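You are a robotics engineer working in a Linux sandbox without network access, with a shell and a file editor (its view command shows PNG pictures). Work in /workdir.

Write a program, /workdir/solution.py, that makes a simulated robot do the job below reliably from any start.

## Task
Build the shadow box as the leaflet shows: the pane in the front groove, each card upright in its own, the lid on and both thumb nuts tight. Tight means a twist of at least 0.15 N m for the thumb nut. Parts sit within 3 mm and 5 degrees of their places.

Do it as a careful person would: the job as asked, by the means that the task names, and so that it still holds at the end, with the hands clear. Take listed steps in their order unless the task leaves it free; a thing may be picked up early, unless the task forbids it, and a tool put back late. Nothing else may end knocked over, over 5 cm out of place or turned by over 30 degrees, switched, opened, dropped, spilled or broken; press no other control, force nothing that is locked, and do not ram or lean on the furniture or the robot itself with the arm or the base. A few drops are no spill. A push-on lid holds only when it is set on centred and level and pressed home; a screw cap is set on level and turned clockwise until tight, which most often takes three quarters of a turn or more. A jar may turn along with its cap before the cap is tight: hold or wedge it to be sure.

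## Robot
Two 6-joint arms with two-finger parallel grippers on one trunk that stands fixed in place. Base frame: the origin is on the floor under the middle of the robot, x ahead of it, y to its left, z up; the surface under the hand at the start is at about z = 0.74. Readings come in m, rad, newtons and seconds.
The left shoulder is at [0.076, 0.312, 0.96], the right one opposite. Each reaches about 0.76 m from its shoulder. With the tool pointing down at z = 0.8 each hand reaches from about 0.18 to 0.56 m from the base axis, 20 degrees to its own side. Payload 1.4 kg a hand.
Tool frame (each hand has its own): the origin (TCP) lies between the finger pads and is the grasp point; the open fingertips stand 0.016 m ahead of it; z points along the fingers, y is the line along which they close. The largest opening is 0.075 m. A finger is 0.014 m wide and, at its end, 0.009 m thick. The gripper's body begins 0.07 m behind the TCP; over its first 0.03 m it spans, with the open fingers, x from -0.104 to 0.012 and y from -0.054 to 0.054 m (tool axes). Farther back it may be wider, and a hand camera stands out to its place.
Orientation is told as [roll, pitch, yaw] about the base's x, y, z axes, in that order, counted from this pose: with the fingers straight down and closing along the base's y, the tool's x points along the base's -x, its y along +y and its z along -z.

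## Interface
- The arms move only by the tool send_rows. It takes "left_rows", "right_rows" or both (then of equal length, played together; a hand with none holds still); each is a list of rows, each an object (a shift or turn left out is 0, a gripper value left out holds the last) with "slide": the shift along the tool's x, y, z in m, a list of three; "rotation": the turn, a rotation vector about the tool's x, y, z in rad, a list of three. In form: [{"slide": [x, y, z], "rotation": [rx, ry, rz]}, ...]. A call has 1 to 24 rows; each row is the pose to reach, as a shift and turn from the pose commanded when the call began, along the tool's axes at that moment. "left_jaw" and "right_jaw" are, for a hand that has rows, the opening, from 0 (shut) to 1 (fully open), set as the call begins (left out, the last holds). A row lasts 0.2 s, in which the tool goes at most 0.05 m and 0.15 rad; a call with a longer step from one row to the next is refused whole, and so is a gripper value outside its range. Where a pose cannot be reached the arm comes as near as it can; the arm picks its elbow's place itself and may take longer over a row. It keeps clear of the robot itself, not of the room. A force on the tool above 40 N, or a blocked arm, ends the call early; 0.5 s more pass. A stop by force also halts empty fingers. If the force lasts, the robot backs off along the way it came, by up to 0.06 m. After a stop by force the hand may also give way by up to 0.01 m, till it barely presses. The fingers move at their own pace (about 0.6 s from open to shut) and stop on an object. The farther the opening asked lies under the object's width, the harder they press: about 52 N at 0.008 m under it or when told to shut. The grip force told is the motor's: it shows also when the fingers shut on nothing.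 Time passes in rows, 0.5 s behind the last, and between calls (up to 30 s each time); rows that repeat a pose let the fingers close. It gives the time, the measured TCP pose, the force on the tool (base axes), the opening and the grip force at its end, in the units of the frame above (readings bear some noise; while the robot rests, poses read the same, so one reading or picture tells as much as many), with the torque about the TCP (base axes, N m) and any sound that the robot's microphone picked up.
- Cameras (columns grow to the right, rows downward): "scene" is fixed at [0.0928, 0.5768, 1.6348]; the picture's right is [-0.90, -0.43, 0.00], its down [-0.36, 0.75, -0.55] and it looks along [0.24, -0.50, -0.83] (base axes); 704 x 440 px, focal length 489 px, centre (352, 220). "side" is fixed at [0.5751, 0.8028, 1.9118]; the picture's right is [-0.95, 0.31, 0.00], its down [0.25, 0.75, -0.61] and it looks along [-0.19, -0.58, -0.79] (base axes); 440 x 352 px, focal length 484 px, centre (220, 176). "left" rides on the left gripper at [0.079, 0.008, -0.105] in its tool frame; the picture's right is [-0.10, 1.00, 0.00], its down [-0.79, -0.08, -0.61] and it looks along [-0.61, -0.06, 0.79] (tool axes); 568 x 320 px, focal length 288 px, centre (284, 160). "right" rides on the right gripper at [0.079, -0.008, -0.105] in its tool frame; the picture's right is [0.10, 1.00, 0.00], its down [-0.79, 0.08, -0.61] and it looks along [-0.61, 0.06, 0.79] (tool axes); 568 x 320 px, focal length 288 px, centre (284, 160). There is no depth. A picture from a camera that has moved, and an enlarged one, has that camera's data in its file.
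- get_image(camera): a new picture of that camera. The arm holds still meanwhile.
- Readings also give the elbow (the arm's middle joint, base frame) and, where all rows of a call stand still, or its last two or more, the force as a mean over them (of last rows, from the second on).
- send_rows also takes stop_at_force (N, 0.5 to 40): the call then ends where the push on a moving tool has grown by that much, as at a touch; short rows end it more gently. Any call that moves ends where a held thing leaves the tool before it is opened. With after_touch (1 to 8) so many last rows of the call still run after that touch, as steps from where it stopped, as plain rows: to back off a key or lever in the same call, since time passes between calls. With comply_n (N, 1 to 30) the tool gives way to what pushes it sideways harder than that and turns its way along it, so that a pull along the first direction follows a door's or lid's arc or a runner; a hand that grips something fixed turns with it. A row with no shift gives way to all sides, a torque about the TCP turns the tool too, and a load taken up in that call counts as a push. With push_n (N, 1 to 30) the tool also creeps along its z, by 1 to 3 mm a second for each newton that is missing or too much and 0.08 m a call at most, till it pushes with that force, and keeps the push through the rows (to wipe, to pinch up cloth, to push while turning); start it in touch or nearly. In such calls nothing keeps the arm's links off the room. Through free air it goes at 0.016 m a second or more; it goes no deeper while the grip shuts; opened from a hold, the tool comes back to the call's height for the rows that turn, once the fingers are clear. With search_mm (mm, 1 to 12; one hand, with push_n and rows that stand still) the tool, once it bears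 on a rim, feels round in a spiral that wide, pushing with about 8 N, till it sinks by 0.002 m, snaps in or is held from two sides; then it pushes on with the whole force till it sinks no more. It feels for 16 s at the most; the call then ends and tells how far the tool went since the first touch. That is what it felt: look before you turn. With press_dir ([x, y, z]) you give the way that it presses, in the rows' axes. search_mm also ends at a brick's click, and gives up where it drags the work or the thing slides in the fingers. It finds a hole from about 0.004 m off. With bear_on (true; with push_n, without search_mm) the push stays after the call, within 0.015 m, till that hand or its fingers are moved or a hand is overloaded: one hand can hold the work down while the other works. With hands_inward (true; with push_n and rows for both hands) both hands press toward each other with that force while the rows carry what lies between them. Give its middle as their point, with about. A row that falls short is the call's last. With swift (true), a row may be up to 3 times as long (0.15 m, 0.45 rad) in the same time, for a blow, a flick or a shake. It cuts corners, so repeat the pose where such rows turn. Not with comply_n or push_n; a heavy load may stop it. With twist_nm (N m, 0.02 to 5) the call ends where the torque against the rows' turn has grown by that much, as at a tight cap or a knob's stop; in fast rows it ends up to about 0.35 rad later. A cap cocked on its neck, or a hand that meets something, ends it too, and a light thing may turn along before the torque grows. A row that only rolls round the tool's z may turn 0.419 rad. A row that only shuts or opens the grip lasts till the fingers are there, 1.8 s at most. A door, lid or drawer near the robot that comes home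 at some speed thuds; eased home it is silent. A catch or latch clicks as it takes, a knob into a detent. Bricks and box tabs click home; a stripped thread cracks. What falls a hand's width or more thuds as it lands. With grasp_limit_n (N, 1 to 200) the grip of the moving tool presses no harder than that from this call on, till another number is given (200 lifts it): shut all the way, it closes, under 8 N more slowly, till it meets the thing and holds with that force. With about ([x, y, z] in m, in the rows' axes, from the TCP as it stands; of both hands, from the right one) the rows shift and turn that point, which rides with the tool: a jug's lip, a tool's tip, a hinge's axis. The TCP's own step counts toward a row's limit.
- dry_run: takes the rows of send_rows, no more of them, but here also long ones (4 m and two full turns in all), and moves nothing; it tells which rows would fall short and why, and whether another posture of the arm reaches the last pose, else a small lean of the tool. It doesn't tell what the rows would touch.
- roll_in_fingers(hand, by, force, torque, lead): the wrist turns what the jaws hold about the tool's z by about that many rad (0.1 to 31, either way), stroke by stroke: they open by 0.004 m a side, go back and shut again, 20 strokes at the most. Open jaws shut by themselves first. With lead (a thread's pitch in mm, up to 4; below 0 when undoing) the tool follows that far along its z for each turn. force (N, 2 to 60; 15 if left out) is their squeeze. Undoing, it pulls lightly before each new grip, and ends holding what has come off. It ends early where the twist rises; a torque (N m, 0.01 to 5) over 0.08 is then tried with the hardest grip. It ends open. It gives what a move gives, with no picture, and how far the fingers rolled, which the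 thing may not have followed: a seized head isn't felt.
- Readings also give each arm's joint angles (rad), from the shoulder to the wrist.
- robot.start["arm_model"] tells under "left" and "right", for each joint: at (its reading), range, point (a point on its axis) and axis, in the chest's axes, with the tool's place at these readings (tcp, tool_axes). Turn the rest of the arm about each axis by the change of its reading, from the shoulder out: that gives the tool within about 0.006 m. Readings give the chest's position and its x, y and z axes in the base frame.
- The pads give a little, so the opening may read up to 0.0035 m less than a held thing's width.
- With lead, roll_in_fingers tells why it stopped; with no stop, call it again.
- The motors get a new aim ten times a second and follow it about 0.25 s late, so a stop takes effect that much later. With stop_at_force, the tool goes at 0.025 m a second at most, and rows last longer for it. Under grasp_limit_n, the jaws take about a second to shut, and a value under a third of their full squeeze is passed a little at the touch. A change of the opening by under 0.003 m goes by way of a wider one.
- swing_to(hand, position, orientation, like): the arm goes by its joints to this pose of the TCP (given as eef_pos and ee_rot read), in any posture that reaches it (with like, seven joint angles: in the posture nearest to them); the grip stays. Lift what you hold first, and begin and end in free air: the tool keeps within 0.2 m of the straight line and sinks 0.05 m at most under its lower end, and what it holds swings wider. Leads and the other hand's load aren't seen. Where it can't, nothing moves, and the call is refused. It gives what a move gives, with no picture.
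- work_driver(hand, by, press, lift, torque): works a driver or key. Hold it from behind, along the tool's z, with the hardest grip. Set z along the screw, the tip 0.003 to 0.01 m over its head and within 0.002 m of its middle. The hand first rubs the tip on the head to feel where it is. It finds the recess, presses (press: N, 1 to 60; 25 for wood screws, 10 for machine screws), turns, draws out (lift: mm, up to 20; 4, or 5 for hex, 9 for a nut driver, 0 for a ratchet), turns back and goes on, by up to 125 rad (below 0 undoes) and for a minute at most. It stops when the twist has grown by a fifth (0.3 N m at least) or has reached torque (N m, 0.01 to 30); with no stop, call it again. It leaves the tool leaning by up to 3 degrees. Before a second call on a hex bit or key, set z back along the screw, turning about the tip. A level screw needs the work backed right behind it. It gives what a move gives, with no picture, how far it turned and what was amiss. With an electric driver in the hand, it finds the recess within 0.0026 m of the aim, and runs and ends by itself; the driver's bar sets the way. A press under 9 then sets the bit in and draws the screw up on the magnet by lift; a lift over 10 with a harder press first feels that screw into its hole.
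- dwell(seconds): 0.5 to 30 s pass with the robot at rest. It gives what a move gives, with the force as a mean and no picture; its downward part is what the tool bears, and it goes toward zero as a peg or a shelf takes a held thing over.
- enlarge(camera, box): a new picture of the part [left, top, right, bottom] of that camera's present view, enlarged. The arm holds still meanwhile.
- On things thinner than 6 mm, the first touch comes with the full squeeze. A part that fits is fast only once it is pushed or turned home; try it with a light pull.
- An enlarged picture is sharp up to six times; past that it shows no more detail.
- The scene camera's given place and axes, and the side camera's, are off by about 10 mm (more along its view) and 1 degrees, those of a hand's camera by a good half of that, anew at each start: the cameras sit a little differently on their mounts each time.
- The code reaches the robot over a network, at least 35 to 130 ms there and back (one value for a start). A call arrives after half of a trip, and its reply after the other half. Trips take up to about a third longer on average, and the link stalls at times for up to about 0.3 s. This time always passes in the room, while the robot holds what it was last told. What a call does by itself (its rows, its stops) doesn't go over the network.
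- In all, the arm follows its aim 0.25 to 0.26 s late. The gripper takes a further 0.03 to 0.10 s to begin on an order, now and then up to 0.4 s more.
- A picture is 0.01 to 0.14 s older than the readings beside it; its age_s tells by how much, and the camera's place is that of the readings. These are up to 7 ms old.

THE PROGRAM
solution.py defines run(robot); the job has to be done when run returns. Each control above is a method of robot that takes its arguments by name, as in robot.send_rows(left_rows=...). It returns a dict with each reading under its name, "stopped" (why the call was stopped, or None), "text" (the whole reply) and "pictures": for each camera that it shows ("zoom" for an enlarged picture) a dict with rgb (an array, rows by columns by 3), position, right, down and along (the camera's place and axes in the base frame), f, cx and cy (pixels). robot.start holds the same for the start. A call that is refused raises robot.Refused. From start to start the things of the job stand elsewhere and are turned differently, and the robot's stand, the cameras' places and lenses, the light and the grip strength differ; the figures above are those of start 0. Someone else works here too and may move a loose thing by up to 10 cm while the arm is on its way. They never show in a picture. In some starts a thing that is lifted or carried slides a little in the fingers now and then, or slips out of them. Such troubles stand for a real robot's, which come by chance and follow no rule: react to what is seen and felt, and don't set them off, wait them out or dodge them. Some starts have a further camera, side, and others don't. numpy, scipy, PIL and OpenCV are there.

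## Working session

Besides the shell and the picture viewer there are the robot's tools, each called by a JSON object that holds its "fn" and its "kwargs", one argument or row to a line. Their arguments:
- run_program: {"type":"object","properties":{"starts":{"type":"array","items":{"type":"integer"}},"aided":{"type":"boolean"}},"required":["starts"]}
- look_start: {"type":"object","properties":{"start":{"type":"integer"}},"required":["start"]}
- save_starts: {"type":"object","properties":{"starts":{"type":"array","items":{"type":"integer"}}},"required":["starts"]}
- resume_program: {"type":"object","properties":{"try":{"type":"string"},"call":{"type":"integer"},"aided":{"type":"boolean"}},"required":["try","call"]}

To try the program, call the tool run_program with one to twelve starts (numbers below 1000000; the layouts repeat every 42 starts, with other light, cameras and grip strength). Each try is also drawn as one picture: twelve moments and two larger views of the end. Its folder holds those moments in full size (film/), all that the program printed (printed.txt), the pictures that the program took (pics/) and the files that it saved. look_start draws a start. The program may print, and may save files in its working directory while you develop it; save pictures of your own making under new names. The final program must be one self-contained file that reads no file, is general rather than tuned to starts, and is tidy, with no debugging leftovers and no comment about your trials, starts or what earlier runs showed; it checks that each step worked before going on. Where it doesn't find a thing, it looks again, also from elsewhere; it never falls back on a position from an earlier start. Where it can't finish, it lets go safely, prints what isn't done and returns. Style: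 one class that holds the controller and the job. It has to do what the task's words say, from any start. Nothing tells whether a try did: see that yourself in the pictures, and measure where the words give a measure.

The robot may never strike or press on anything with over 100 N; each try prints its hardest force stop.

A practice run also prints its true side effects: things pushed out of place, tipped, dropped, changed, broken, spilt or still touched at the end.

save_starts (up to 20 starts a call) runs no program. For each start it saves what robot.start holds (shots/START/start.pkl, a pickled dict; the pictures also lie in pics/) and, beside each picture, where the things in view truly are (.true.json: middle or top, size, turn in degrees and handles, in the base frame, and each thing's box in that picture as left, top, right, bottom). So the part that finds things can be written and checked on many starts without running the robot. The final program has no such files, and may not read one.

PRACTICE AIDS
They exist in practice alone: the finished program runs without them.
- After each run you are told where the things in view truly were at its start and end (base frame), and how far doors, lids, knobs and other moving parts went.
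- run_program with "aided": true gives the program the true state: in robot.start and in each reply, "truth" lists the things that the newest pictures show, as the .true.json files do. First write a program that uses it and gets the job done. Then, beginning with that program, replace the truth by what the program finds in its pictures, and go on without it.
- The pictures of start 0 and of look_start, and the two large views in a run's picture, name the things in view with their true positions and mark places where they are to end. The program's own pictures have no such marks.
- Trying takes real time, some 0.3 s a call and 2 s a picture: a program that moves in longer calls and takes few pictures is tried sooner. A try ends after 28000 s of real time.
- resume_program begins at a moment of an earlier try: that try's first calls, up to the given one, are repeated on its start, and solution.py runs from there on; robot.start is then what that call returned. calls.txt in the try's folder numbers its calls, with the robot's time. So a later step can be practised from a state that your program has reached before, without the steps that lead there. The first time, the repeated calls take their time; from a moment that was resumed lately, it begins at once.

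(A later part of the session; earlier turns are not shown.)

```bash
cd /workdir && cat runs/045_start398/log.txt | cut -c1-200 | head -120; cat tmp/m_lean.py
```

```text
 44    65s cal 11 of 14 [-0.7 0.7 -0.4 2.7 0.6 1.2] [0.9 -0.5 0.3 0.3 1.5 -3.1]
 44    65s   find box 14 share 0.55 n 4684 [-0.4 -0.1 0.1][-0.1 0.4 0.0] 1.5s
 44    65s   find box 14 share 0.62 n 5529 [-0.4 -0.0 -0.0][0.7 0.2 180.0] 1.5s
 44    65s cal 14 of 14 [-0.6 0.8 -0.2 2.6 0.8 1.3] [1.2 -0.4 0.2 0.2 1.5 -3.0]
 44    65s   find village holder 4 share 0.38 n 1374  7.7s
 44    65s   SEEK village holder True
 44    65s   find pane holder 4 share 0.58 n 642  5.7s
 44    65s   SEEK pane holder True
 44    65s   find lid 4 share 0.56 n 642  1.8s
 44    65s   SEEK lid True
 44    65s   find first nut 14 share 0.54 n 212  2.9s
 44    65s   SEEK first nut True
 44    65s   find second nut 14 share 0.43 n 244  2.6s
 44    65s   SEEK second nut True
 45    65s box [0.422 -0.198 0.740] -166 err [-3.1 0.9 2.0] 1.1 tilt 0 ['studs']
 45    65s village holder [0.517 0.110 0.739] -62 err [-7.9 4.7 -0.7] 1.2 tilt 0 ['village', 'snow', 'mountain', 'backing']
 45    65s pane holder [0.567 -0.395 0.742] -84 err [41.8 -500.5 1.8] -20.7 tilt 0 ['pane', 'fir', 'hill', 'sky']
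 45    65s lid [0.310 0.099 0.739] 90 err [-11.3 1.9 -1.4] 1.3 tilt 0 []
 45    65s first nut [0.395 -0.356 0.740] -1 err [0.6 -1.5 -0.2] 68.3 tilt 0 []
 45    65s second nut [0.357 -0.425 0.741] -0 err [1.2 -1.5 1.1] 63.9 tilt 0 []
 45    65s leaflet [0.668 -0.065 0.740] -84  []
 45    65s wall -0.6000000000000002
 45    65s ==  survey real 157s cpu 61s
 45    65s SHOVE pane holder [-20.6 -36.4 0.0][0.0 0.0 15.0]
 45    65s GRASP pane holder right [-0 -72 102] tilt -0
 46    99s     travel r [0.496 -0.404 0.899] left [-0.9 2.6 -2.6] room 0.21 free 39 w 28.4
 47    99s   find pane holder [47] share 0.73 n 702 [-2.0 -1.3 1.0][-0.4 -0.5 0.4] 0.3s
 48   101s     slide r [-1.8 5.0 -32.1] left [0.5 1.1 -0.1][0.1 -0.2 -0.5] F [0.0 -0.5 1.1] w 28.4
 49   103s     slide r [1.0 0.6 -23.9] left [-0.9 0.1 0.3][0.2 -0.1 -0.0] F [-0.1 -0.6 1.5] w 28.4
 50   104s   grasped True w 1.8
 51   105s     slide r [0.0 0.0 0.0] left [0.1 -0.1 -0.1][-0.1 -0.0 0.0] F [-3.2 1.1 1.4] w 1.8
 52   107s     slide r [-33.8 -4.9 -3.0] left [0.6 -13.9 2.7][3.2 0.3 -1.5] F [6.4 -0.4 6.0] w 1.8
 53   108s     slide r [-13.1 -4.1 -3.4] left [-0.1 -8.9 1.3][2.0 -0.1 -0.6] F [-0.9 2.0 5.0] w 1.8
 54   109s     slide r [-8.2 -3.2 -1.6] left [-0.4 -7.3 1.9][1.7 -0.1 0.0] F [0.8 1.5 5.2] w 1.8
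 55   110s     slide r [-6.6 -3.0 -2.1] left [0.6 -6.4 1.9][1.5 -0.1 0.1] F [3.5 2.1 8.2] w 1.8
 56   111s     slide r [-6.2 -1.8 -2.1] left [0.6 -6.2 1.6][1.4 -0.2 0.3] F [3.7 0.7 8.0] w 1.8
 57   112s     slide r [0.0 0.0 0.0] left [0.1 0.2 0.5][-0.1 -0.1 0.4] F [0.2 2.7 5.7] w 1.8
 59   115s     slide r [0.0 0.0 60.0] left [-1.6 8.6 -4.1][-2.1 -0.2 0.3] F [0.0 0.0 -0.7] w 27.6
 60   115s   find pane holder [60] share 0.57 n 717 [0.4 -2.1 3.4][-0.9 -0.6 0.3] 0.3s
 60   115s   shoved, off [1.2 6.0 3.4][-0.9 -0.6 1.0] err [-2.6 1.3 3.4] 1.3 tilt 0
 60   115s SHOVE box [41.1 -90.8 0.0][-0.0 -0.0 -104.1]
 60   115s GRASP box right [-77 0 110] tilt -0
 62   129s     travel r [0.497 -0.179 0.905] left [1.9 6.6 0.7] room 0.23 free 19 w 49.2
 63   129s   find box [63] share 0.80 n 544 [-1.6 0.3 5.0][-0.4 -0.1 -0.1] 0.1s
 64   131s     slide r [3.9 6.0 -25.5] left [-2.6 -2.8 0.6][0.8 -1.2 0.3] F [-0.7 -0.6 1.4] w 49.2
 65   133s     slide r [2.1 3.2 -24.7] left [-2.8 -2.8 0.5][0.4 -0.9 0.2] F [1.5 0.6 0.5] w 49.2
 66   134s     slide r [2.1 3.4 -0.5] left [-1.4 -0.4 0.2][0.1 -0.4 0.2] F [-4.6 -1.1 -0.3] w 49.2
 67   135s   grasped True w 24.3
 68   137s     slide r [0.0 0.0 26.0] left [4.5 11.5 -10.8][-2.1 1.5 0.3] F [-3.0 -0.5 -11.3] w 24.3
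 70   147s     slide r [-147.6 -23.1 5.5] left [2.0 9.5 -5.2][-3.4 0.5 0.6] F [1.9 0.7 -11.7] w 24.3
 71   148s     slide r [-2.2 9.7 4.6] left [2.2 8.9 -4.3][-3.3 0.6 0.3] F [1.5 1.2 -10.9] w 24.3
 72   149s     slide r [-2.3 9.2 3.7] left [2.2 7.9 -3.5][-2.6 0.5 0.2] F [1.3 0.6 -12.0] w 24.3
 73   150s     slide r [-2.2 8.1 3.1] left [2.3 5.6 -1.7][-2.1 0.7 0.1] F [2.6 0.4 -11.7] w 24.3
 74   151s     slide r [-2.3 5.7 1.4] left [0.3 3.4 0.4][-1.2 0.3 -0.1] F [3.0 1.3 -9.7] w 24.3
 75   152s     slide r [0.0 0.0 -26.0] left [0.2 1.2 6.9][0.6 -0.3 -0.1] F [1.7 -4.7 1.3] w 24.3
 77   156s     slide r [0.0 0.0 60.0] left [-3.8 -6.2 -0.4][1.6 -0.8 -0.1] F [0.1 -0.2 -1.7] w 50.4
 78   156s   find box [78] share 0.80 n 543 [-2.1 1.4 2.8][0.4 -0.2 0.1] 0.2s
 78   156s   shoved, off [-7.8 -1.0 2.8][0.4 -0.2 -0.1] err [-5.6 2.1 4.8] 0.9 tilt 0
 78   156s GRASP backing left [-33 0 100] tilt -30
 79   159s     travel l [0.565 0.174 0.899] left [-0.7 1.5 -2.1] room 0.41 free 41 w 28.1
 80   159s   find village holder [80] share 0.63 n 633 [-4.2 3.5 -1.2][-0.0 0.2 -0.5] 0.3s
 81   161s     slide l [1.2 6.2 -34.3] left [0.6 0.9 1.9][0.1 -0.4 0.1] F [0.1 0.6 1.4] w 28.1
 82   163s     slide l [1.0 0.0 -26.0] left [-0.5 0.9 0.7][-0.2 -0.3 0.2] F [-0.2 0.5 1.0] w 28.1
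 83   164s   grasped True w 1.7
 84   166s     slide l [0.0 0.0 21.5] left [-1.9 -0.8 -3.5][0.0 -0.1 0.0] F [-0.6 -0.6 -1.7] w 1.7
 85   167s     slide l [-0.7 -0.2 4.0] left [-1.4 -0.6 -3.1][-0.0 -0.0 0.0] F [-0.1 0.4 -1.6] w 1.7
 86   168s     slide l [-0.6 0.1 3.4] left [0.4 0.2 -0.7][0.0 -0.1 -0.1] F [-2.8 0.1 -0.9] w 1.7
 87   170s     slide l [-18.2 -9.6 -2.2] left [-0.2 -0.7 -0.2][-0.5 -0.1 -0.1] F [3.3 -0.5 -0.9] w 1.7
 89   173s     slide l [0.0 0.0 60.0] left [0.1 -0.2 -0.0][0.1 0.1 -0.0] F [-0.4 -1.0 -1.7] w 15.6
 90   173s DROP [{'name': 'backing card', 'centre': [0.589, 0.141, 0.796], 'size': [0.14, 0.003, 0.1], 'yaw': -63.0, 'tilt': 2, 'foot_top_z': [0.746, 0.846]}]
 90   173s ==  dropped real 223s cpu 72s
 92   176s     slide l [0.0 0.0 60.0] left [1.2 -1.1 2.5][0.3 0.2 -0.2] F [-4.1 1.5 -2.7] w 15.6
 93   180s     travel l [0.551 0.183 0.914] left [0.4 1.0 -1.7] room 0.59 free 43 w 75.0
 95   181s   find village holder [95] share 0.54 n 673 [2.9 -2.7 -0.5][-0.0 0.5 -0.2] 0.4s
 95   181s   find backing [95] share 0.60 n 124 [-0.8 -0.4 -0.0][-2.2 -0.1 0.0] 0.2s
 95   181s   find backing [95] share 0.12 n 29 [13.5 0.7 21.1][32.0 0.0 -0.2] 0.1s
 95   181s   find backing [95] share 0.15 n 28 [-4.5 -3.0 21.3][-31.9 -0.0 -0.9] 0.2s
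 96   181s RECOVERED [{'name': 'backing card', 'centre': [0.589, 0.141, 0.796], 'size': [0.14, 0.003, 0.1], 'yaw': -63.0, 'tilt': 2, 'foot_top_z': [0.746, 0.846]}]
 96   181s ==  before backing real 234s cpu 75s
 96   181s GRASP backing left [-33 0 100] tilt -30
 97   185s     travel l [0.569 0.176 0.897] left [-0.8 -1.8 -1.0] room 0.28 free 40 w 28.2
 98   185s   find village holder [98] share 0.58 n 623 [-1.3 0.3 -0.3][-0.3 -0.4 0.1] 0.3s
 99   188s     slide l [-1.2 0.5 -33.0] left [-0.8 -0.1 1.3][-0.1 -0.2 -0.2] F [-4.4 -0.2 0.1] w 28.2
100   189s     slide l [0.5 -1.2 -24.7] left [-0.5 0.1 2.0][-0.2 -0.2 -0.2] F [0.2 -0.8 0.4] w 28.2
101   190s     slide l [0.7 -1.3 -1.5] left [-3.0 0.4 -1.9][-0.1 -0.2 0.2] F [-1.4 0.4 0.0] w 28.2
102   191s     slide l [1.2 -1.2 3.2] left [-1.4 0.5 -1.8][-0.1 -0.1 0.1] F [-1.7 0.0 0.2] w 28.2
103   192s     slide l [0.7 0.0 2.3] left [-1.4 0.5 -1.8][-0.1 -0.1 0.1] F [-1.5 0.3 -0.7] w 28.2
104   192s     slide l [0.7 0.0 2.3] left [0.9 -1.0 -0.2][0.2 0.2 -0.0] F [-2.6 -0.2 -0.4] w 28.2
105   194s   grasped True w 1.5
106   196s     slide l [-10.1 2.4 130.0] left [-1.3 1.5 -0.5][0.4 -0.4 -0.1] F [-4.3 1.2 -2.9] w 1.5
107   199s     travel r [0.378 -0.300 1.129] left [4.0 -5.4 0.1] room 0.54 free 100 w 75.2
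108   203s     travel l [0.321 -0.097 0.994] left [-41.1 19.2 -18.3] room 0.50 free 44 w 1.6
109   207s     travel r [0.251 -0.239 0.993] left [-0.9 -0.8 -2.1] room 0.48 free 51 w 75.2
112   208s   find box [111] share 0.14 n 98 [-0.1 3.2 -3.1][-0.2 0.2 6.7] 0.2s
112   208s   find box [111] share 0.18 n 92 [4.9 31.4 -3.8][-0.5 0.0 8.9] 0.3s
112   208s   find box [112] share 0.16 n 46 [1.4 0.0 -1.9][0.1 0.0 0.1] 0.1s
112   208s Traceback (most recent call last):
  File "solution.py", line 1972, in run
    main(b)
    ~~~~^^^
  File "solution.py", line 1999, in main
    lean_drop(b, name, rng); b.carry_out(name); b.done.append(name)
                             ~~~~~~~~~~~^^^^^^
  File "solution.py", line 1812, in carry_out
    return step(name)
  File "solution.py", line 1655, in insert
    hand, seat = self.set_down(name, self.lower_sheet)
                 ~~~~~~~~~~~~~^^^^^^^^^^^^^^^^^^^^^^^^
  File "solution.py", line 1610, in set_down
    if lowering(hand, name, seat):
       ~~~~~~~~^^^^^^^^^^^^^^^^^^
  File "solution.py", line 1620, in lower_sheet
    if not self.centre(hand, name, seat, 105, 2.0):
           ~~~~~~~~~~~^^^^^^^^^^^^^^^^^^^^^^^^^^^^
  File "solution.py", line 1587, in centre
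    if not self.align(hand, name) or not close(box, self.pose('box')):
           ~~~~~~~~~~^^^^^^^^^^^^
  File "solution.py", line 1913, in align
    r = super().align(hand, name); k = KINDS[name]
  File "solution.py", line 1527, in align
def lean_drop(b, name, rng):
    holder = next(k for k, s in HOLDERS.items() if name in s); i = HOLDERS[holder].index(name)
    side = [d for d in (-1, 1) if 0 <= i + d < 4 and b.things[HOLDERS[holder][i + d]].on == holder]
    if not side: return
    b.arrange(name)
    hand, grip, seats = b.choose(name)
    if not b.grasp(hand, name, grip): return
    slot = b.pose(holder) @ IN_SLOTS[i]; t0 = b.tool(hand)
    up = shift(z=0.0215) @ t0
    b.slide(hand, up, 0.006); b.settle(hand, up, MM)
    foot = slot @ shift(z=0.021)
    b.slide(hand, foot @ turn(x=-side[0] * 12 * DEG) @ inverse(foot) @ b.tool(hand), 0.006)
    b.put(name, b.pose(name)); b.set_jaws(hand, 0.016); b.rise(hand, 0.06)
    TAP.get_image(camera='scene'); log('DROP', [t for t in TAP.truth if name in t['name']])
    b.save('dropped'); STATES[TAP.n]['args'] = hand, name
    b.recover(hand, name)
    TAP.get_image(camera='scene'); log('RECOVERED', [t for t in TAP.truth if name in t['name']])
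def main(b):
    b.survey()
    rng = np.random.default_rng(0)
    for name in STEPS[:6]:
        try:
            lean_drop(b, name, rng); b.carry_out(name); b.done.append(name)
        except Stuck as e:
            log('STUCK', e); break
```

```bash
cd /workdir && cat src/g_motion.py
```

```text
# ---------------------------------------------------------------- the controller and the job

EASY, AMPLE = 0.12, 0.25
HOVER = 0.055
LIFT = shift(z=np.array([0, 0.032]))
UPRIGHT = np.array([30 * MM, 30 * MM, 3 * MM, 0.8 * DEG, 0.8 * DEG, 10 * DEG])
BETWEEN_HANDS = np.array([3 * MM] * 3 + [1 * DEG] * 3)
IN_FINGERS = np.array([6 * MM, 0.4 * MM, 6 * MM, 0.7 * DEG, 6 * DEG, 0.7 * DEG])
ON_SEAT = np.array([1.5 * MM, 1.5 * MM, 8 * MM, 1.5 * DEG, 3 * DEG, 1 * DEG])
IN_HOLDER = np.array([8 * MM, 1.5 * MM, 1.5 * MM, 2 * DEG, 1 * DEG, 1.5 * DEG])
ANY_WAY = np.array([20 * MM] * 3 + [5 * DEG] * 3)
# Where a hand looks over the table from: ahead, to its own side (m), its lean backward and its turn inward (degrees).
OVERVIEWS = ((0.2, 0.2, 7, 0), (0.36, 0.2, -3, 0), (0.28, 0.3, 0, 70), (0.3, 0.12, 0, -60), (0.2, 0.1, 3, 0))


class Stuck(Exception):
    """A step that cannot be done as things stand."""


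class Slipped(Stuck):
    """A thing has left the fingers."""

    def __init__(self, hand, name):
        super().__init__(f'the {name} slipped out of the {hand} hand')
        self.hand, self.name = hand, name


class ShadowBoxBuilder:
    def __init__(self, robot):
        self.robot = robot
        self.now = robot.start
        self.offsets = {hand: np.zeros(6) for hand in SIDE}
        self.aim = {hand: self.joints(hand) for hand in SIDE}
        self.sag = {hand: np.zeros(6) for hand in SIDE}
        self.gains = {name: white_balance(picture) for name, picture in robot.start['pictures'].items()}
        self.mount = {hand: inverse(self.tool(hand)) @ camera_pose(robot.start['pictures'][hand]) for hand in SIDE}
        self.awkward = {(hand, name): kind.awkward.copy() for hand in SIDE for name, kind in KINDS.items()}
        self.things, self.homes, self.taken, self.done, self.vantages = {}, {}, {}, [], []
        self.table_edge = self.watched = self.mismatch = None
        self.room = [slab((-1, 2), (-2, 2), (0, TABLE)), slab((-0.2, 0.16), (-0.43, 0.43), (0, 0.865)),
                     slab((-0.2, 0.0), (-0.06, 0.06), (0, 2))]
        self.unseen = [slab((0, 2), (-2, 2), (0, 0.89)), slab((0.61, 2), (-2, 2), (0, 1.03)),
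                       slab((-1, 2), (-2, -0.44), (0, 2))]

    # ------------------------------------------------------------ where things are

    def put(self, name, pose, on=None, shape=None):
        """Notes a thing's pose, and the thing or hand that it rides on."""
        shape = shape or (self.things[name].shape if name in self.things else SHAPES[name])
        self.things[name] = SimpleNamespace(shape=shape, on=on, offset=step_pose(step_between(self.pose(on), pose)))

    def pose(self, name):
        if name is None:
            return SAME
        if name in SIDE:
            return self.tool(name)
        return self.pose(self.things[name].on) @ self.things[name].offset

    def family(self, name):
        """A thing and all that rides on it."""
        riders = [rider for other, thing in self.things.items() if thing.on == name for rider in self.family(other)]
        return riders if name in SIDE else [name] + riders

    def free_hands(self):
        return [hand for hand in SIDE if not self.family(hand)]

    def parts(self, name):
        back = inverse(self.pose(name))
        return [(self.things[part].shape, back @ self.pose(part)) for part in self.family(name)]

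    def placed(self, without=()):
        return [(thing.shape, self.pose(name)) for name, thing in self.things.items() if name not in without]

    def fixtures(self):
        """Blocks round the table, the trunk, the wall and the leaflet."""
        blocks = self.room + self.unseen
        if 'leaflet' in self.things:
            board = self.pose('leaflet') @ turn(x=-20 * DEG)
            blocks.append((board, np.array([-0.26, -0.01, 0]), np.array([0.26, 0.2, 0.29])))
        return blocks

    def obstacles(self, without=()):
        """Blocks round the fixtures (the table comes first) and the things, but for those named."""
        return self.fixtures() + blocks_of(self.placed([*without, 'leaflet']))

    # ------------------------------------------------------------ moving

    def joints(self, hand):
        return np.delete(self.now[hand + '_joint angles'], 2) + self.offsets[hand]

    def tool(self, hand):
        return link_poses(hand, self.joints(hand))[2]

    def opening(self, hand):
        return max(self.now[hand + '_grip_width'], 0.0)

    def arm(self, hand):
        return arm_parts(hand, self.joints(hand), self.opening(hand))

    def reach(self, hand, tools):
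        """Joint angles for tool poses, and the room that the motors have left there."""
        joints, room = joints_for(hand, tools)
        motors = joints - self.offsets[hand]
        return joints, np.minimum(room + 0.05, np.minimum(motors - JOINT_LOW, JOINT_HIGH - motors).min(-1))

    def space(self, hand, opening=None, without=(), also=()):
        """A function that tells the clearance of this arm and its load at given joint angles."""
        blocks = self.obstacles([*without, *self.family(hand)]) + list(also)
        blocks += padded(blocks_of(self.arm(OTHER[hand])))
        opening, load = self.opening(hand) if opening is None else opening, self.parts(hand)
        return lambda joints: clearance(arm_balls(hand, joints, opening, load), blocks)

    def play(self, hand, path, opening=None, **options):
        """Commands the arm along motor angles, one row for each. False if it was stopped."""
        motors = within_range(path)
        if opening is not None:
            options[hand + '_jaw'] = float(np.clip(opening / WIDEST, 0, 1))
        for first in range(0, len(motors), 24):
            origin = link_poses(hand, self.aim[hand])[2]
            steps = [step_between(origin, pose) for pose in link_poses(hand, motors[first:first + 24])[2]]
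            options[hand + '_rows'] = [{'slide': s[:3].tolist(), 'rotation': s[3:].tolist()} for s in steps]
            try:
                self.now = self.robot.send_rows(**options)
            except self.robot.Refused:
                return False
            self.aim[hand] = motors[first:first + 24][-1]
            stopped = self.now['stopped'] or 'out of reach' in self.now['text']
            if stopped or 'push_n' in options:
                self.relax(hand)
            if self.family(hand) and ('left the tool' in self.now['text'] or self.opening(hand) < 0.7 * MM):
                name = self.family(hand)[0]
                self.put(name, self.pose(name))
                raise Slipped(hand, name)
            if stopped:
                return False
        lag = self.aim[hand] + self.offsets[hand] - self.joints(hand)
        self.sag[hand] += 0.35 * np.clip(lag - self.sag[hand], -0.04, 0.04)
        return True

    def relax(self, hand):
        """Makes the pose at which the arm has come to rest the commanded one; a stop does so by itself."""
        self.aim[hand] = self.joints(hand) - self.offsets[hand]
        if not self.now['stopped']:
            with suppress(self.robot.Refused):
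                self.robot.swing_to(hand=hand, position=self.now[hand + '_eef_pos'],
                                    orientation=self.now[hand + '_ee_rot'], like=self.now[hand + '_joint angles'])

    def paced(self, hand, path, step):
        """Motor angles that take the soft arm along a dense path in joint space, in rows no longer than the step."""
        path = path - self.offsets[hand] + self.sag[hand]
        path = within_range(path + np.linspace(1, 0, len(path))[:, None] ** 2 * (self.aim[hand] - path[0]))
        tools = link_poses(hand, path)[2]
        moves = inverse(tools[:-1]) @ tools[1:]
        lengths = np.maximum(np.linalg.norm(moves[:, :3, 3], axis=1) / step,
                             Rotation.from_matrix(moves[:, :3, :3]).magnitude() / min(0.125, 5 * step))
        way = np.r_[0, np.cumsum(lengths + 1e-9)]
        marks = np.linspace(0, way[-1], 1 + int(np.ceil(way[-1])))[1:]
        return np.array([np.interp(marks, way, column) for column in path.T]).T

    def slide(self, hand, goal, step=0.015, **options):
        """Moves the tool straight to the goal."""
        path = joints_for(hand, along(self.tool(hand), goal, np.linspace(0, 1, 30)))[0]
        return self.play(hand, self.paced(hand, path, step), **options)

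    def settle(self, hand, goal, within=1.5 * MM, **options):
        """Corrects the aim till the soft arm rests at the goal."""
        for _ in range(4):
            distance, angle = gap(self.tool(hand), goal)
            if distance < within and angle < 7 * within:
                break
            if not self.slide(hand, goal, **options):
                return False
        return True

    def route(self, hand, joints, opening=None, wanted=0.03):
        """A dense way through joint space to these angles, and whether it is free."""
        free = self.space(hand, max(opening or 0, self.opening(hand)))

        def space(angles):
            return np.minimum(free(angles), 0.3 * self.reach(hand, link_poses(hand, angles)[2])[1])

        corners = find_route(self.joints(hand), joints, space, wanted)
        path = np.vstack([joint_line(a, b, 0.004) for a, b in zip(corners, corners[1:])])
        room = space(path)
        return path, room.min() > min(room[0], room[-1], 0.012) - 0.003

    def travel(self, hand, goal, opening=None, step=0.035):
        """Takes the arm through free space to the tool pose. Where it is stopped, it backs off and gives a wider berth."""
        joints, room = self.reach(hand, goal)
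        for wanted in (0.03, 0.055, 0.08) if room > -0.05 else ():
            path = self.route(hand, joints, opening, wanted)[0]
            if self.play(hand, self.paced(hand, path, step), opening) or gap(self.tool(hand), goal)[0] < 0.02:
                return True
            back = path[joint_way(path, self.joints(hand)).argmin()::-1][:15]
            if len(back) < 4 or not self.play(hand, self.paced(hand, back, 0.015)):
                self.rise(hand, 0.03)
        return False

    def raised(self, hand, tool, height):
        """The tool pose lifted as far toward that height as the arm reaches, if need be slanting to or from the shoulder."""
        inward = shoulder(hand)[:2, 3] - tool[:2, 3]
        slant, up = grid((0, 0.08, 0.16, -0.2, -0.4), np.linspace(0, height, 25)).T
        goals = shift(*np.outer(inward / np.linalg.norm(inward), slant * up), up) @ tool
        room = np.minimum.accumulate(self.reach(hand, goals)[1].reshape(-1, 25), axis=1).ravel()
        return goals[np.argmax(np.where(room >= min(0.08, room[0]), up - np.maximum(0.1 * slant, -0.02 * slant), -1))]

    def rise(self, hand, height, **options):
        return self.slide(hand, self.raised(hand, self.tool(hand), height), **options)

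    def feel_down(self, hand):
        """Bears down on a rim and feels round for a way in. True if what is held has sunk since it first touched."""
        self.play(hand, [self.aim[hand]] * 6, push_n=8, search_mm=5, press_dir=(-self.tool(hand)[2, :3]).tolist())
        return self.now.get(f'the {hand} tool went since the first touch', (0, 0, 0))[2] < -1.5 * MM

    def set_jaws(self, hand, opening, **options):
        self.play(hand, [self.aim[hand]] * 3, opening, **options)

    def keep_out(self, hand, postures):
        """Blocks round the arm and its load at these joint angles."""
        parts = [part for joints in postures for part in arm_parts(hand, joints, 0.04)]
        parts += [(shape, tool @ offset) for tool in link_poses(hand, postures)[2] for shape, offset in self.parts(hand)]
        return padded([(pose, shape.low, shape.high) for shape, pose in parts])

    def park(self, hand, keep_out=()):
        """Draws the arm back to its own side, as clear of these blocks as can be."""
        postures = PARKS + self.offsets[hand]
        free = np.minimum(self.space(hand, WIDEST, also=keep_out)(postures), 0.05)
        room = np.minimum(self.reach(hand, link_poses(hand, postures)[2])[1], 0.1)
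        best = np.argmax(free + 0.3 * room - 0.02 * joint_way(postures, self.joints(hand)))
        self.travel(hand, link_poses(hand, postures[best])[2], None if self.family(hand) else WIDEST)

    def make_way(self, hand, tools):
        """Parks the other arm if it is near the way that this one has to take through these tool poses."""
        other, stops = OTHER[hand], np.vstack([self.joints(hand), joints_for(hand, np.array(tools))[0]])
        keep_out = self.keep_out(hand, np.vstack([joint_line(a, b, 0.07)[1:] for a, b in zip(stops, stops[1:])]))
        if clearance(arm_balls(other, self.joints(other), WIDEST), keep_out) < 0.025:
            self.park(other, keep_out)
```

```bash
cd /workdir && cat src/b_arm.py src/c_shapes.py src/d_parts.py src/d_zgrips.py src/f_space.py
```

```text
# ---------------------------------------------------------------- the arms

SIDE = {'left': -1, 'right': 1}
OTHER = {'left': 'right', 'right': 'left'}
JOINT_LOW = np.array([-2.583, -1.536, 0.035, -1.536, 0.035, -2.059])
JOINT_HIGH = np.array([3.019, 2.059, 3.054, 1.536, 3.107, 2.059])
UPPER_ARM, FOREARM, WRIST_LINK = 0.264, np.hypot(0.06, 0.245), 0.074
FOREARM_BEND = np.arctan2(0.06, 0.245)
WRIST_TO_TCP = shift(0.044, 0, 0.1663)
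CAMERA_POINT = np.array([0.083, 0, -0.127, 1])


def shoulder(hand):
    return shift(0.06, -0.3 * SIDE[hand], 0.96)


def within_range(motors):
    """Motor angles inside their ranges. An elbow that is nearly straight is bent such that the tool stays put."""
    too_straight = np.maximum(FOREARM_BEND + 0.12 - np.asarray(motors)[..., 2:3], 0)
    return np.clip(motors + too_straight * [0, -0.49, 1, -0.51, 0, 0], JOINT_LOW + 0.004, JOINT_HIGH - 0.004)


def link_poses(hand, joints):
    """Poses of the forearm (at the elbow), the wrist link and the tool."""
    q, side = np.moveaxis(np.asarray(joints), -1, 0), SIDE[hand]
    elbow = shoulder(hand) @ turn(z=side * q[0]) @ shift(0.02) @ turn(y=q[1]) @ shift(z=UPPER_ARM) @ turn(y=q[2])
    wrist = elbow @ shift(-0.06, 0, 0.245) @ turn(y=q[3])
    tool = wrist @ shift(z=WRIST_LINK) @ turn(x=side * (q[4] - np.pi / 2)) @ turn(z=side * q[5]) @ WRIST_TO_TCP
    return elbow, wrist, tool


def joints_for(hand, tool):
    """Joint angles for tool poses, and how far (0.1 m counts 1) the arm is from full stretch or its own shoulder."""
    side, rows = SIDE[hand], np.moveaxis(tool[..., :3, :], -2, 0)
    x, y, z = (row @ inverse(WRIST_TO_TCP)[:, 3] - at for row, at in zip(rows, shoulder(hand)[:3, 3]))
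    bearing = np.arctan2(y, x)
    cos, sin = np.cos(bearing)[..., None], np.sin(bearing)[..., None]
    outward, across = cos * rows[0] + sin * rows[1], cos * rows[1] - sin * rows[0]
    pitch = np.arctan2(outward[..., 2], rows[2][..., 2]) % (2 * np.pi)
    swing = np.arcsin(np.clip(-across[..., 2], -1, 1))
    roll = np.arctan2(across[..., 0], across[..., 1])
    out, up = np.hypot(x, y) - 0.02 - WRIST_LINK * np.sin(pitch), z - WRIST_LINK * np.cos(pitch)
    span = np.hypot(out, up)
    bend = np.arccos(np.clip((span ** 2 - UPPER_ARM ** 2 - FOREARM ** 2) / (2 * UPPER_ARM * FOREARM), -1, 1))
    lift = np.arctan2(out, up) - np.arctan2(FOREARM * np.sin(bend), UPPER_ARM + FOREARM * np.cos(bend))
    bend = bend + FOREARM_BEND
    joints = np.stack([side * bearing, lift, bend, pitch - lift - bend, np.pi / 2 + side * swing, side * roll], -1)
    camera = np.linalg.norm((tool @ CAMERA_POINT)[..., :3] - shoulder(hand)[:3, 3] - [0, 0, 0.012], axis=-1) - 0.094
    wrist = np.hypot(np.hypot(x, y), z / 2) - 0.136
    return joints, 10 * np.min([UPPER_ARM + FOREARM - span, camera, wrist], axis=0)


# ---------------------------------------------------------------- shapes (sizes in mm)

def block(xs, ys, zs):
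    return grid(xs, ys, zs).astype(float)


def ring(radius, z, x=0.0, sides=24):
    angle = np.arange(sides) * 2 * np.pi / sides
    return np.c_[x + radius * np.cos(angle), radius * np.sin(angle), np.full(sides, z)]


def mirrored(solids):
    return solids + [np.asarray(solid) * [-1, 1, 1] for solid in solids]


def facets(corners):
    """Planes and edges (two ends, two face normals) of a convex solid."""
    hull = ConvexHull(corners)
    planes, face = np.unique(hull.equations.round(6) + 0.0, axis=0, return_inverse=True)
    face = face.ravel()
    edges = [(*hull.points[np.delete(hull.simplices[i], k)], planes[face[i], :3], planes[face[j], :3])
             for i, others in enumerate(hull.neighbors) for k, j in enumerate(others)
             if face[i] < face[j]]
    return planes, edges


def hole_rim(x, z, radius):
    rim = ring(radius, z, x, 12)
    return [(a, b, np.array([0.0, 0.0, 1.0]), ([x, 0, z] - (a + b) / 2) / radius)
            for a, b in zip(rim, np.roll(rim, 1, 0))]


def spread_out(points, count):
    """The indices of so many of the points, each as far as can be from those before."""
    chosen, distance = [0], np.full(len(points), np.inf)
    while len(chosen) < min(count, len(points)):
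        distance = np.minimum(distance, np.linalg.norm(points - points[chosen[-1]], axis=1))
        chosen.append(distance.argmax())
    return chosen


def sparse(points, count):
    return points[spread_out(points, count)]


def balls_in(low, high):
    """Centres and radii of balls that fill a block."""
    radius = (high - low).min() / 2
    counts = 1 + np.ceil((high - low - 2.01 * radius) / max(1.4 * radius, 20 * MM)).astype(int)
    centres = grid(*[np.linspace(a + radius, b - radius, n) for a, b, n in zip(low, high, counts)])
    return np.c_[centres, np.full(len(centres), radius)]


def make_shape(solids, colour=None, rims=(), outside=(), spacing=4.0, glass=()):
    """Convex solids, points along those edges that stand free, and points in and around them."""
    parts = [facets(solid) for solid in solids]
    shape = SimpleNamespace(colour=colour, opaque=colour is not None, solids=[solid * MM for solid in solids],
                            planes=[planes * [1, 1, 1, MM] for planes, _ in parts],
                            outside=np.reshape(outside, (-1, 3)) * MM)
    shape.screens = shape.planes * shape.opaque + [facets(solid)[0] * [1, 1, 1, MM] for solid in glass]
    shape.low, shape.high = np.vstack(shape.solids).min(0), np.vstack(shape.solids).max(0)
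    shape.bounds = [(s.min(0), s.max(0)) for s in shape.solids] if len(solids) < 6 else [(shape.low, shape.high)]
    shape.balls = np.vstack([balls_in(*bounds) for bounds in shape.bounds])
    cloud = np.random.default_rng(0).uniform(shape.low, shape.high, (3000, 3))
    shape.inside = sparse(cloud[depth_in(shape, cloud) > 0], 48)
    rows = []
    for is_rim, edges in ((0, [e for _, edges in parts for e in edges]), (1, rims)):
        for a, b, first, second in edges:
            length = np.linalg.norm(b - a)
            count = max(1, round(length / spacing))
            rows += [np.r_[(a + (b - a) * (k + 0.5) / count) * MM, (b - a) / length, first, second, is_rim]
                     for k in range(count)]
    rows = np.array(rows)
    points, first, second = rows[:, :3], rows[:, 6:9], rows[:, 9:12]
    inward = -(first + second) / np.linalg.norm(first + second, axis=1)[:, None]
    touching = sum(depth_in(shape, points + 0.2 * MM * (normal + 0.5 * inward)) > 0 for normal in (first, second))
    rows = rows[(touching == 0) | (rows[:, 12] == 1)]
    shape.points, shape.along, shape.first, shape.second = np.split(rows[:, :12], 4, axis=1)
    shape.sharp = (shape.first * shape.second).sum(1) < 0.75
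    return shape


def depth_in(shape, points):
    """How far inside the shape the points lie (below zero: outside)."""
    return np.max([-(points @ planes[:, :3].T + planes[:, 3]).max(-1) for planes in shape.planes], axis=0)


def hidden_by(shape, pose, eye, points):
    """Whether the shape lies between the eye and each point."""
    local = inverse(pose)
    eye, lines = apply(local, eye), (points - eye) @ local[:3, :3].T
    hidden = np.zeros(len(points), bool)
    for planes in shape.screens:
        room = -(planes[:, :3] @ eye + planes[:, 3]) - 0.03 * MM
        rate = lines @ planes[:, :3].T
        with np.errstate(divide='ignore', invalid='ignore'):
            at = room / rate
        enter = np.where(rate < 0, at, 0).max(1)
        leave = np.where(rate >= 0, at, 1).min(1)
        hidden |= enter < np.minimum(leave, 1)
    return hidden


# ---------------------------------------------------------------- the parts and the hand

# A colour: hue and its leeway (degrees), least and most saturation, least and most brightness.
WOOD = (-54, 14, 0.21, 1.1, 0, 300)
PALE_WOOD = (-58, 17, 0.13, 0.65, 35, 300)
BRASS = (-77, 11, 0.45, 1.3, 12, 300)
BLACK = (0, 200, -1, 0.2, -20, 120)
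WHITE = (0, 200, -1, 0.1, 120, 300)
MAT = (136, 16, 0.11, 0.25, 60, 300)

# From the back groove to the front one: colour (none: clear), and the height of the part below its window.
SHEETS = {
    'backing': ((-82, 11, 0.45, 1.4, 25, 300), 100),
    'sky': ((119, 15, 0.27, 1.0, -20, 150), 100),
    'mountain': ((67, 22, 0.22, 1.0, 10, 300), 60),
    'hill': ((179, 15, 0.25, 1.2, 10, 300), 44),
    'village': ((-4, 18, 0.4, 2.5, 0, 300), 22),
    'fir': ((-154, 16, 0.14, 1.2, -20, 200), 18),
    'snow': ((0, 200, -1, 0.09, 100, 300), 16),
    'pane': (None, 100),
}
BOX_TOP, BOX_FLOOR, STUD_X, STUD_TOP = 119.0, 18.0, 80.0, 136.0
LID_THICK, LID_TOP, NUT_HIGH, SHEET_HIGH, HOLDER_BASE = 8.0, 26.0, 14.0, 100.0, 6.0
GROOVES = 42.0 - 12.0 * np.arange(8)
SLOTS = np.array([-72.0, -24.0, 24.0, 72.0])
IN_SLOTS = shift(0, SLOTS * MM, HOLDER_BASE * MM)
SHEET_RESTS = shift(z=np.array([0, 21, 21]) * MM) @ turn(x=np.array([0, 32, -32]) * DEG)
HOLDERS = {'village holder': ('village', 'snow', 'mountain', 'backing'), 'pane holder': ('pane', 'fir', 'hill', 'sky')}
NUTS = ('first nut', 'second nut')
STEPS = (*SHEETS, 'lid', *NUTS)
TURNS = {'lid': 180, **dict.fromkeys(NUTS, 1)}


def box_shape():
    half = [np.vstack([block((71, 89), (-56, 56), (BOX_FLOOR, BOX_TOP - 5)), block((73.5, 89), (-56, 56), (BOX_TOP,))])]
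    for near, far in zip(np.r_[GROOVES + 2, -56], np.r_[50.3, GROOVES - 2]):
        half.append(np.vstack([block((64.7, 71), (near, far), (BOX_FLOOR, BOX_TOP - 5)),
                               block((64.7, 73.5), (near + 2.55, far - 2.55), (BOX_TOP,))]))
    return make_shape(mirrored(half) + [block((-89, 89), (-56, 56), (2, BOX_FLOOR)),
                                        block((-73.5, 73.5), (50.3, 56), (BOX_FLOOR, BOX_TOP)),
                                        block((-64.7, 64.7), (-56, -50.2), (BOX_FLOOR, 24.4))], WOOD)


def studs_shape():
    stud = np.vstack([ring(3, BOX_TOP, STUD_X, 12), ring(3, STUD_TOP - 1, STUD_X, 12), ring(2, STUD_TOP, STUD_X, 12)])
    return make_shape(mirrored([stud]), BRASS, spacing=3.0)


def lid_shape():
    bars = mirrored([block((66, 89), (-56, 56), (0, LID_THICK))])
    bars += [block((-66, 66), (48.2 * side, 56 * side), (0, LID_THICK)) for side in (-1, 1)]
    around = np.vstack([grid((-100, 100), (-30, 0, 30), (0,)), grid((-60, -20, 20, 60), (-68, 68), (0,)),
                        grid((-50, -35, 35, 50), (-30, -10, 10, 30), (3,))])
    return make_shape(bars + [block((-8, 8), (-47.5, 47.5), (5.5, LID_TOP))], WOOD,
                      hole_rim(STUD_X, LID_THICK, 4) + hole_rim(-STUD_X, LID_THICK, 4), around,
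                      glass=[block((-66, 66), (-48.2, 48.2), (2, 5))])


def holder_shape():
    rails = [block((-45, 45), (y + 2 * side, y + 8 * side), (HOLDER_BASE, 28)) for y in SLOTS for side in (-1, 1)]
    return make_shape([block((-45, 45), (-90, 90), (0, HOLDER_BASE))] + rails, PALE_WOOD)


def nut_shape():
    solids = [np.vstack([ring(12.7, 5), ring(12.7, NUT_HIGH)]), np.vstack([ring(8, 0, sides=12), ring(8, 5, sides=12)])]
    return make_shape(solids, BRASS, hole_rim(0, NUT_HIGH, 3.2), ring(26, 7, sides=40), spacing=2.0)


def sheet_shape(colour, foot):
    thick = (-1.5, 1.5)
    if foot == SHEET_HIGH:
        return make_shape([block((-70, 70), thick, (0, SHEET_HIGH))], colour, spacing=3.0)
    bars = mirrored([block((60, 70), thick, (0, SHEET_HIGH))])
    return make_shape(bars + [block((-60, 60), thick, z) for z in ((0, foot), (90, SHEET_HIGH))], colour, spacing=3.0)


def leaflet_shape():
    """The foot of the leaflet, which stands out against the mat."""
    mat = np.vstack([grid(np.linspace(-195, 195, 14), (-8, -16), (0,)), grid((-222, 222), (0, 8, 16), (0,))])
    return make_shape([np.vstack([block((-210, 210), (0, 3), (0,)), block((-210, 210), (25.5, 28.5), (70,))])],
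                      WHITE, outside=mat, spacing=10.0)


def finger_shape(side):
    cuts = [block(x, (0, side * thick), (z,)) for z, x, thick in (
        (15, (-5.9, 6.2), 2.6), (-14.1, (-27.1, 8.3), 6.2), (-30, (-36.6, 9), 12), (-50, (-50.6, 9.9), 19.4),
        (-57, (-69, 10.3), 21.5), (-70, (-100, 11), 21.5))]
    return make_shape([np.vstack(pair) for pair in zip(cuts, cuts[1:])], BLACK, spacing=2.0)


SHAPES = {name: sheet_shape(*look) for name, look in SHEETS.items()}
SHAPES.update(box=box_shape(), studs=studs_shape(), lid=lid_shape(), holder=holder_shape(), nut=nut_shape(),
              leaflet=leaflet_shape())
SEATED = {name: sheet_shape(colour, SHEET_HIGH) for name, (colour, _) in SHEETS.items()}
FINGERS = {side: finger_shape(side) for side in (-1, 1)}
# Blocks round the rest of the arm, each with the link that carries it (forearm, wrist, tool).
ARM = [(link, make_shape([block(*sides)], BLACK, spacing=100.0)) for link, sides in (
    (0, ((-90, 20), (-42, 42), (-52, 250))), (1, ((-100, 45), (-42, 42), (-45, 110))),
    (2, ((-104, 12), (-58, 58), (-100, -67))), (2, ((-82, -6), (-38, 38), (-166, -100))),
    (2, ((0, 105), (-22, 22), (-136, -92))))]
TRUNK = make_shape([block((-200, 147), (-430, 430), (790, 865))], BLACK, spacing=1000.0)
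# What a finger touches is a stack of blocks: where each begins along the tool, its width and its thickness.
FINGER_STEPS = ((16, 7, 9.5), (3.5, 31, 11), (-14, 55, 20), (-34, 80, 26), (-48.5, 97, 28))


def fingers(opening):
    return [(shape, shift(y=side * opening / 2)) for side, shape in FINGERS.items()]


def finger_balls(opening, spacing=0.07):
    """Balls of no size on the steps of both fingers."""
    points = np.vstack([grid(*[np.linspace(a * MM, b * MM, 2 + int((b - a) * MM / spacing))
                               for a, b in ((-wide, 7), (0, thick))], (z * MM,), (0,)) for z, wide, thick in FINGER_STEPS])
    return np.vstack([(points + [0, opening / 2, 0, 0]) * [1, side, 1, 1] for side in FINGERS])


def arm_parts(hand, joints, opening):
    links = link_poses(hand, joints)
    return [(shape, links[link]) for link, shape in ARM] + [(shape, links[2] @ at) for shape, at in fingers(opening)]


# ---------------------------------------------------------------- grips and seats

WIDEST, FINGERTIP = 75 * MM, 16 * MM


def pinches(walls, top, depth, spots, tilts):
    """Tool poses that pinch the top of walls which run along their x, each with how awkward it is."""
    wall, spot, flip, tilt = grid(range(len(walls)), np.array(spots) * MM, (0, np.pi), np.array(tilts) * DEG).T
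    tips = walls[wall.astype(int)] @ shift(spot, 0, (top - depth) * MM) @ turn(z=flip) @ DOWN @ turn(y=tilt)
    return tips @ shift(z=-FINGERTIP), 20 * spot ** 2 + 0.09 * (tilt / abs(tilt).max()) ** 2


def clear_of(shape, grips, opening):
    """Those of the grips whose open fingers do not meet the shape."""
    free = depth_in(shape, apply(grips[0], finger_balls(opening * MM, 5 * MM)[:, :3])).max(1) < -3 * MM
    return grips[0][free], grips[1][free]


def make_kind(grips, widths, opening, seats=None, moves=None):
    """How a kind of thing is gripped, what the jaws then read, its seats in the box and its moves there."""
    return SimpleNamespace(grips=grips[0], awkward=grips[1], widths=np.array(widths) * MM, opening=opening * MM,
                           seats=seats, moves=moves)


SHEET_DEPTH, SHEET_DROP, SHEET_HOVER = 14.0, 17.0, 122.0
THREAD_START, PITCH, NUT_JAWS = 6.0, 1 * MM, 40 * MM
TILTS, NUT_TILTS = (-42, -30, -20, -10, 0, 12), (0, 10, 17, 23, -13)
BOX_BOUNDS = SHAPES['box'].low, SHAPES['box'].high + [0, 0, (STUD_TOP - BOX_TOP) * MM]
BOX_WALLS = np.array([shift(y=53 * MM), *(FACINGS @ shift(77 * MM) @ turn(z=np.pi / 2))])
ROLLS = turn(z=np.arange(0, 360, 20) * DEG)
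ON_NUT = shift(z=6.5 * MM + FINGERTIP) @ DOWN
ON_STUDS = shift(np.array([[-STUD_X], [STUD_X]]) * MM, 0, (BOX_TOP + LID_THICK) * MM)
KINDS = {name: make_kind(pinches(SAME[None], SHEET_HIGH, SHEET_DEPTH, (-50, -25, 0, 25, 50), TILTS), (0.9, 4.5), 28,
                         shift(0, groove * MM, BOX_FLOOR * MM) @ FACINGS, shift(z=np.array([SHEET_DROP, SHEET_HOVER]) * MM))
         for name, groove in zip(SHEETS, GROOVES)}
KINDS.update({name: make_kind(pinches(ROLLS[:len(ROLLS) // 2], NUT_HIGH, 10.5, (0,), NUT_TILTS), (21, 28), 44,
                              (ON_STUDS @ ROLLS).reshape(-1, 4, 4), np.array([*turn(z=np.array([-0.6, 0.6])), shift(z=0.03)]))
              for name in NUTS})
KINDS.update({name: make_kind(pinches(IN_SLOTS[:3], SHEET_HIGH, 20, (-30, 0, 30), TILTS), (0.9, 4.5), 28) for name in HOLDERS})
KINDS.update(box=make_kind(clear_of(SHAPES['box'], pinches(BOX_WALLS, BOX_TOP, 25, (-35, 0, 35), TILTS), 50), (3, 27), 50),
             lid=make_kind(pinches(turn(z=np.pi / 2)[None], LID_TOP, 16, (0,), TILTS), (12, 18), 44,
                           shift(z=BOX_TOP * MM) @ FACINGS, shift(z=np.array([0, 0.035]))))


# ---------------------------------------------------------------- free space

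def slab(xs, ys, zs):
    return SAME, *np.array([xs, ys, zs]).T


def blocks_of(things):
    return [(pose, low, high) for shape, pose in things for low, high in shape.bounds]


def padded(blocks):
    return [(pose, low - 0.015, high + 0.015) for pose, low, high in blocks]


def moved_balls(pose, balls):
    centres = apply(pose, balls[:, :3])
    return np.concatenate([centres, np.broadcast_to(balls[:, 3:], centres.shape[:-1] + (1,))], -1)


def clearance(balls, blocks):
    """For each set of balls, the least distance to the blocks (below zero: inside one); 0.1 m at most."""
    least, balls = np.full(balls.shape[:-2], 0.1), np.float32(balls)
    for pose, low, high in blocks:
        local = (balls[..., :3] - np.float32(apply(pose, (low + high) / 2))) @ np.float32(pose[:3, :3])
        x, y, z = np.moveaxis(abs(local) - np.float32(high - low) / 2, -1, 0)
        outside = np.sqrt(np.maximum(x, 0) ** 2 + np.maximum(y, 0) ** 2 + np.maximum(z, 0) ** 2)
        inside = np.minimum(np.maximum(np.maximum(x, y), z), 0)
        least = np.minimum(least, (outside + inside - balls[..., 3]).min(-1, initial=0.1))
    return least


def in_sight(eyes, marks, blocks):
    """For each eye, the share of the marks that the blocks do not hide from it."""
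    lines = marks[:, None] + (eyes[:, None, None] - marks[:, None]) * np.linspace(0.03, 0.8, 20)[:, None]
    return (clearance(np.concatenate([lines, 0 * lines[..., :1]], -1), blocks) > 0).mean(1)


def arm_balls(hand, joints, opening, load=()):
    links = link_poses(hand, joints)
    sets = [(links[link], shape.balls) for link, shape in ARM] + [(links[2], finger_balls(opening))]
    sets += [(links[2] @ offset, shape.balls) for shape, offset in load]
    return np.concatenate([moved_balls(*pair) for pair in sets], -2)


JOINT_LEVERS = np.array([0.45, 0.5, 0.4, 0.27, 0.2, 0.14])
PARKS = grid((-0.5, -0.25, 0, 0.25), (-0.45, -0.25), (0.9, 1.3, 1.6, 1.9), (1.0, 1.4), (np.pi / 2,), (0,))
DETOURS = grid((0,), (0, -0.12, -0.26, -0.5), (-0.2, 0, 0.25), (-0.25, 0, 0.2), (0,), (0,))


def joint_line(start, goal, step):
    return np.linspace(start, goal, 2 + int(joint_way(start, goal) / step))


def joint_way(a, b):
    return np.linalg.norm((a - b) * JOINT_LEVERS, axis=-1)


def find_route(start, goal, space, wanted):
    """Corners of a short way through joint space that keeps its distance; space gives that distance."""
    vias = np.vstack([end + DETOURS for end in (start, goal, (start + goal) / 2)])
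    vias = vias[((vias > JOINT_LOW + 0.05) & (vias < JOINT_HIGH - 0.05)).all(1)]
    nodes = np.vstack([start, goal, vias[space(vias) > 0.4 * wanted]])
    cost = joint_way(nodes[:, None], nodes) + 0.03
    tried = set()
    while True:
        before, corners = dijkstra(cost, indices=0, return_predecessors=True)[1], [1]
        while corners[0]:
            corners.insert(0, before[corners[0]])
        fresh = [leg for leg in zip(corners, corners[1:]) if leg not in tried]
        if not fresh:
            return nodes[corners]
        for leg in fresh:
            room = space(joint_line(*nodes[list(leg)], 0.012))
            cost[leg] += 0.03 * np.sum(np.maximum(1 - room / wanted, 0) ** 2 + 30 * (room < 0))
            tried.add(leg)
```

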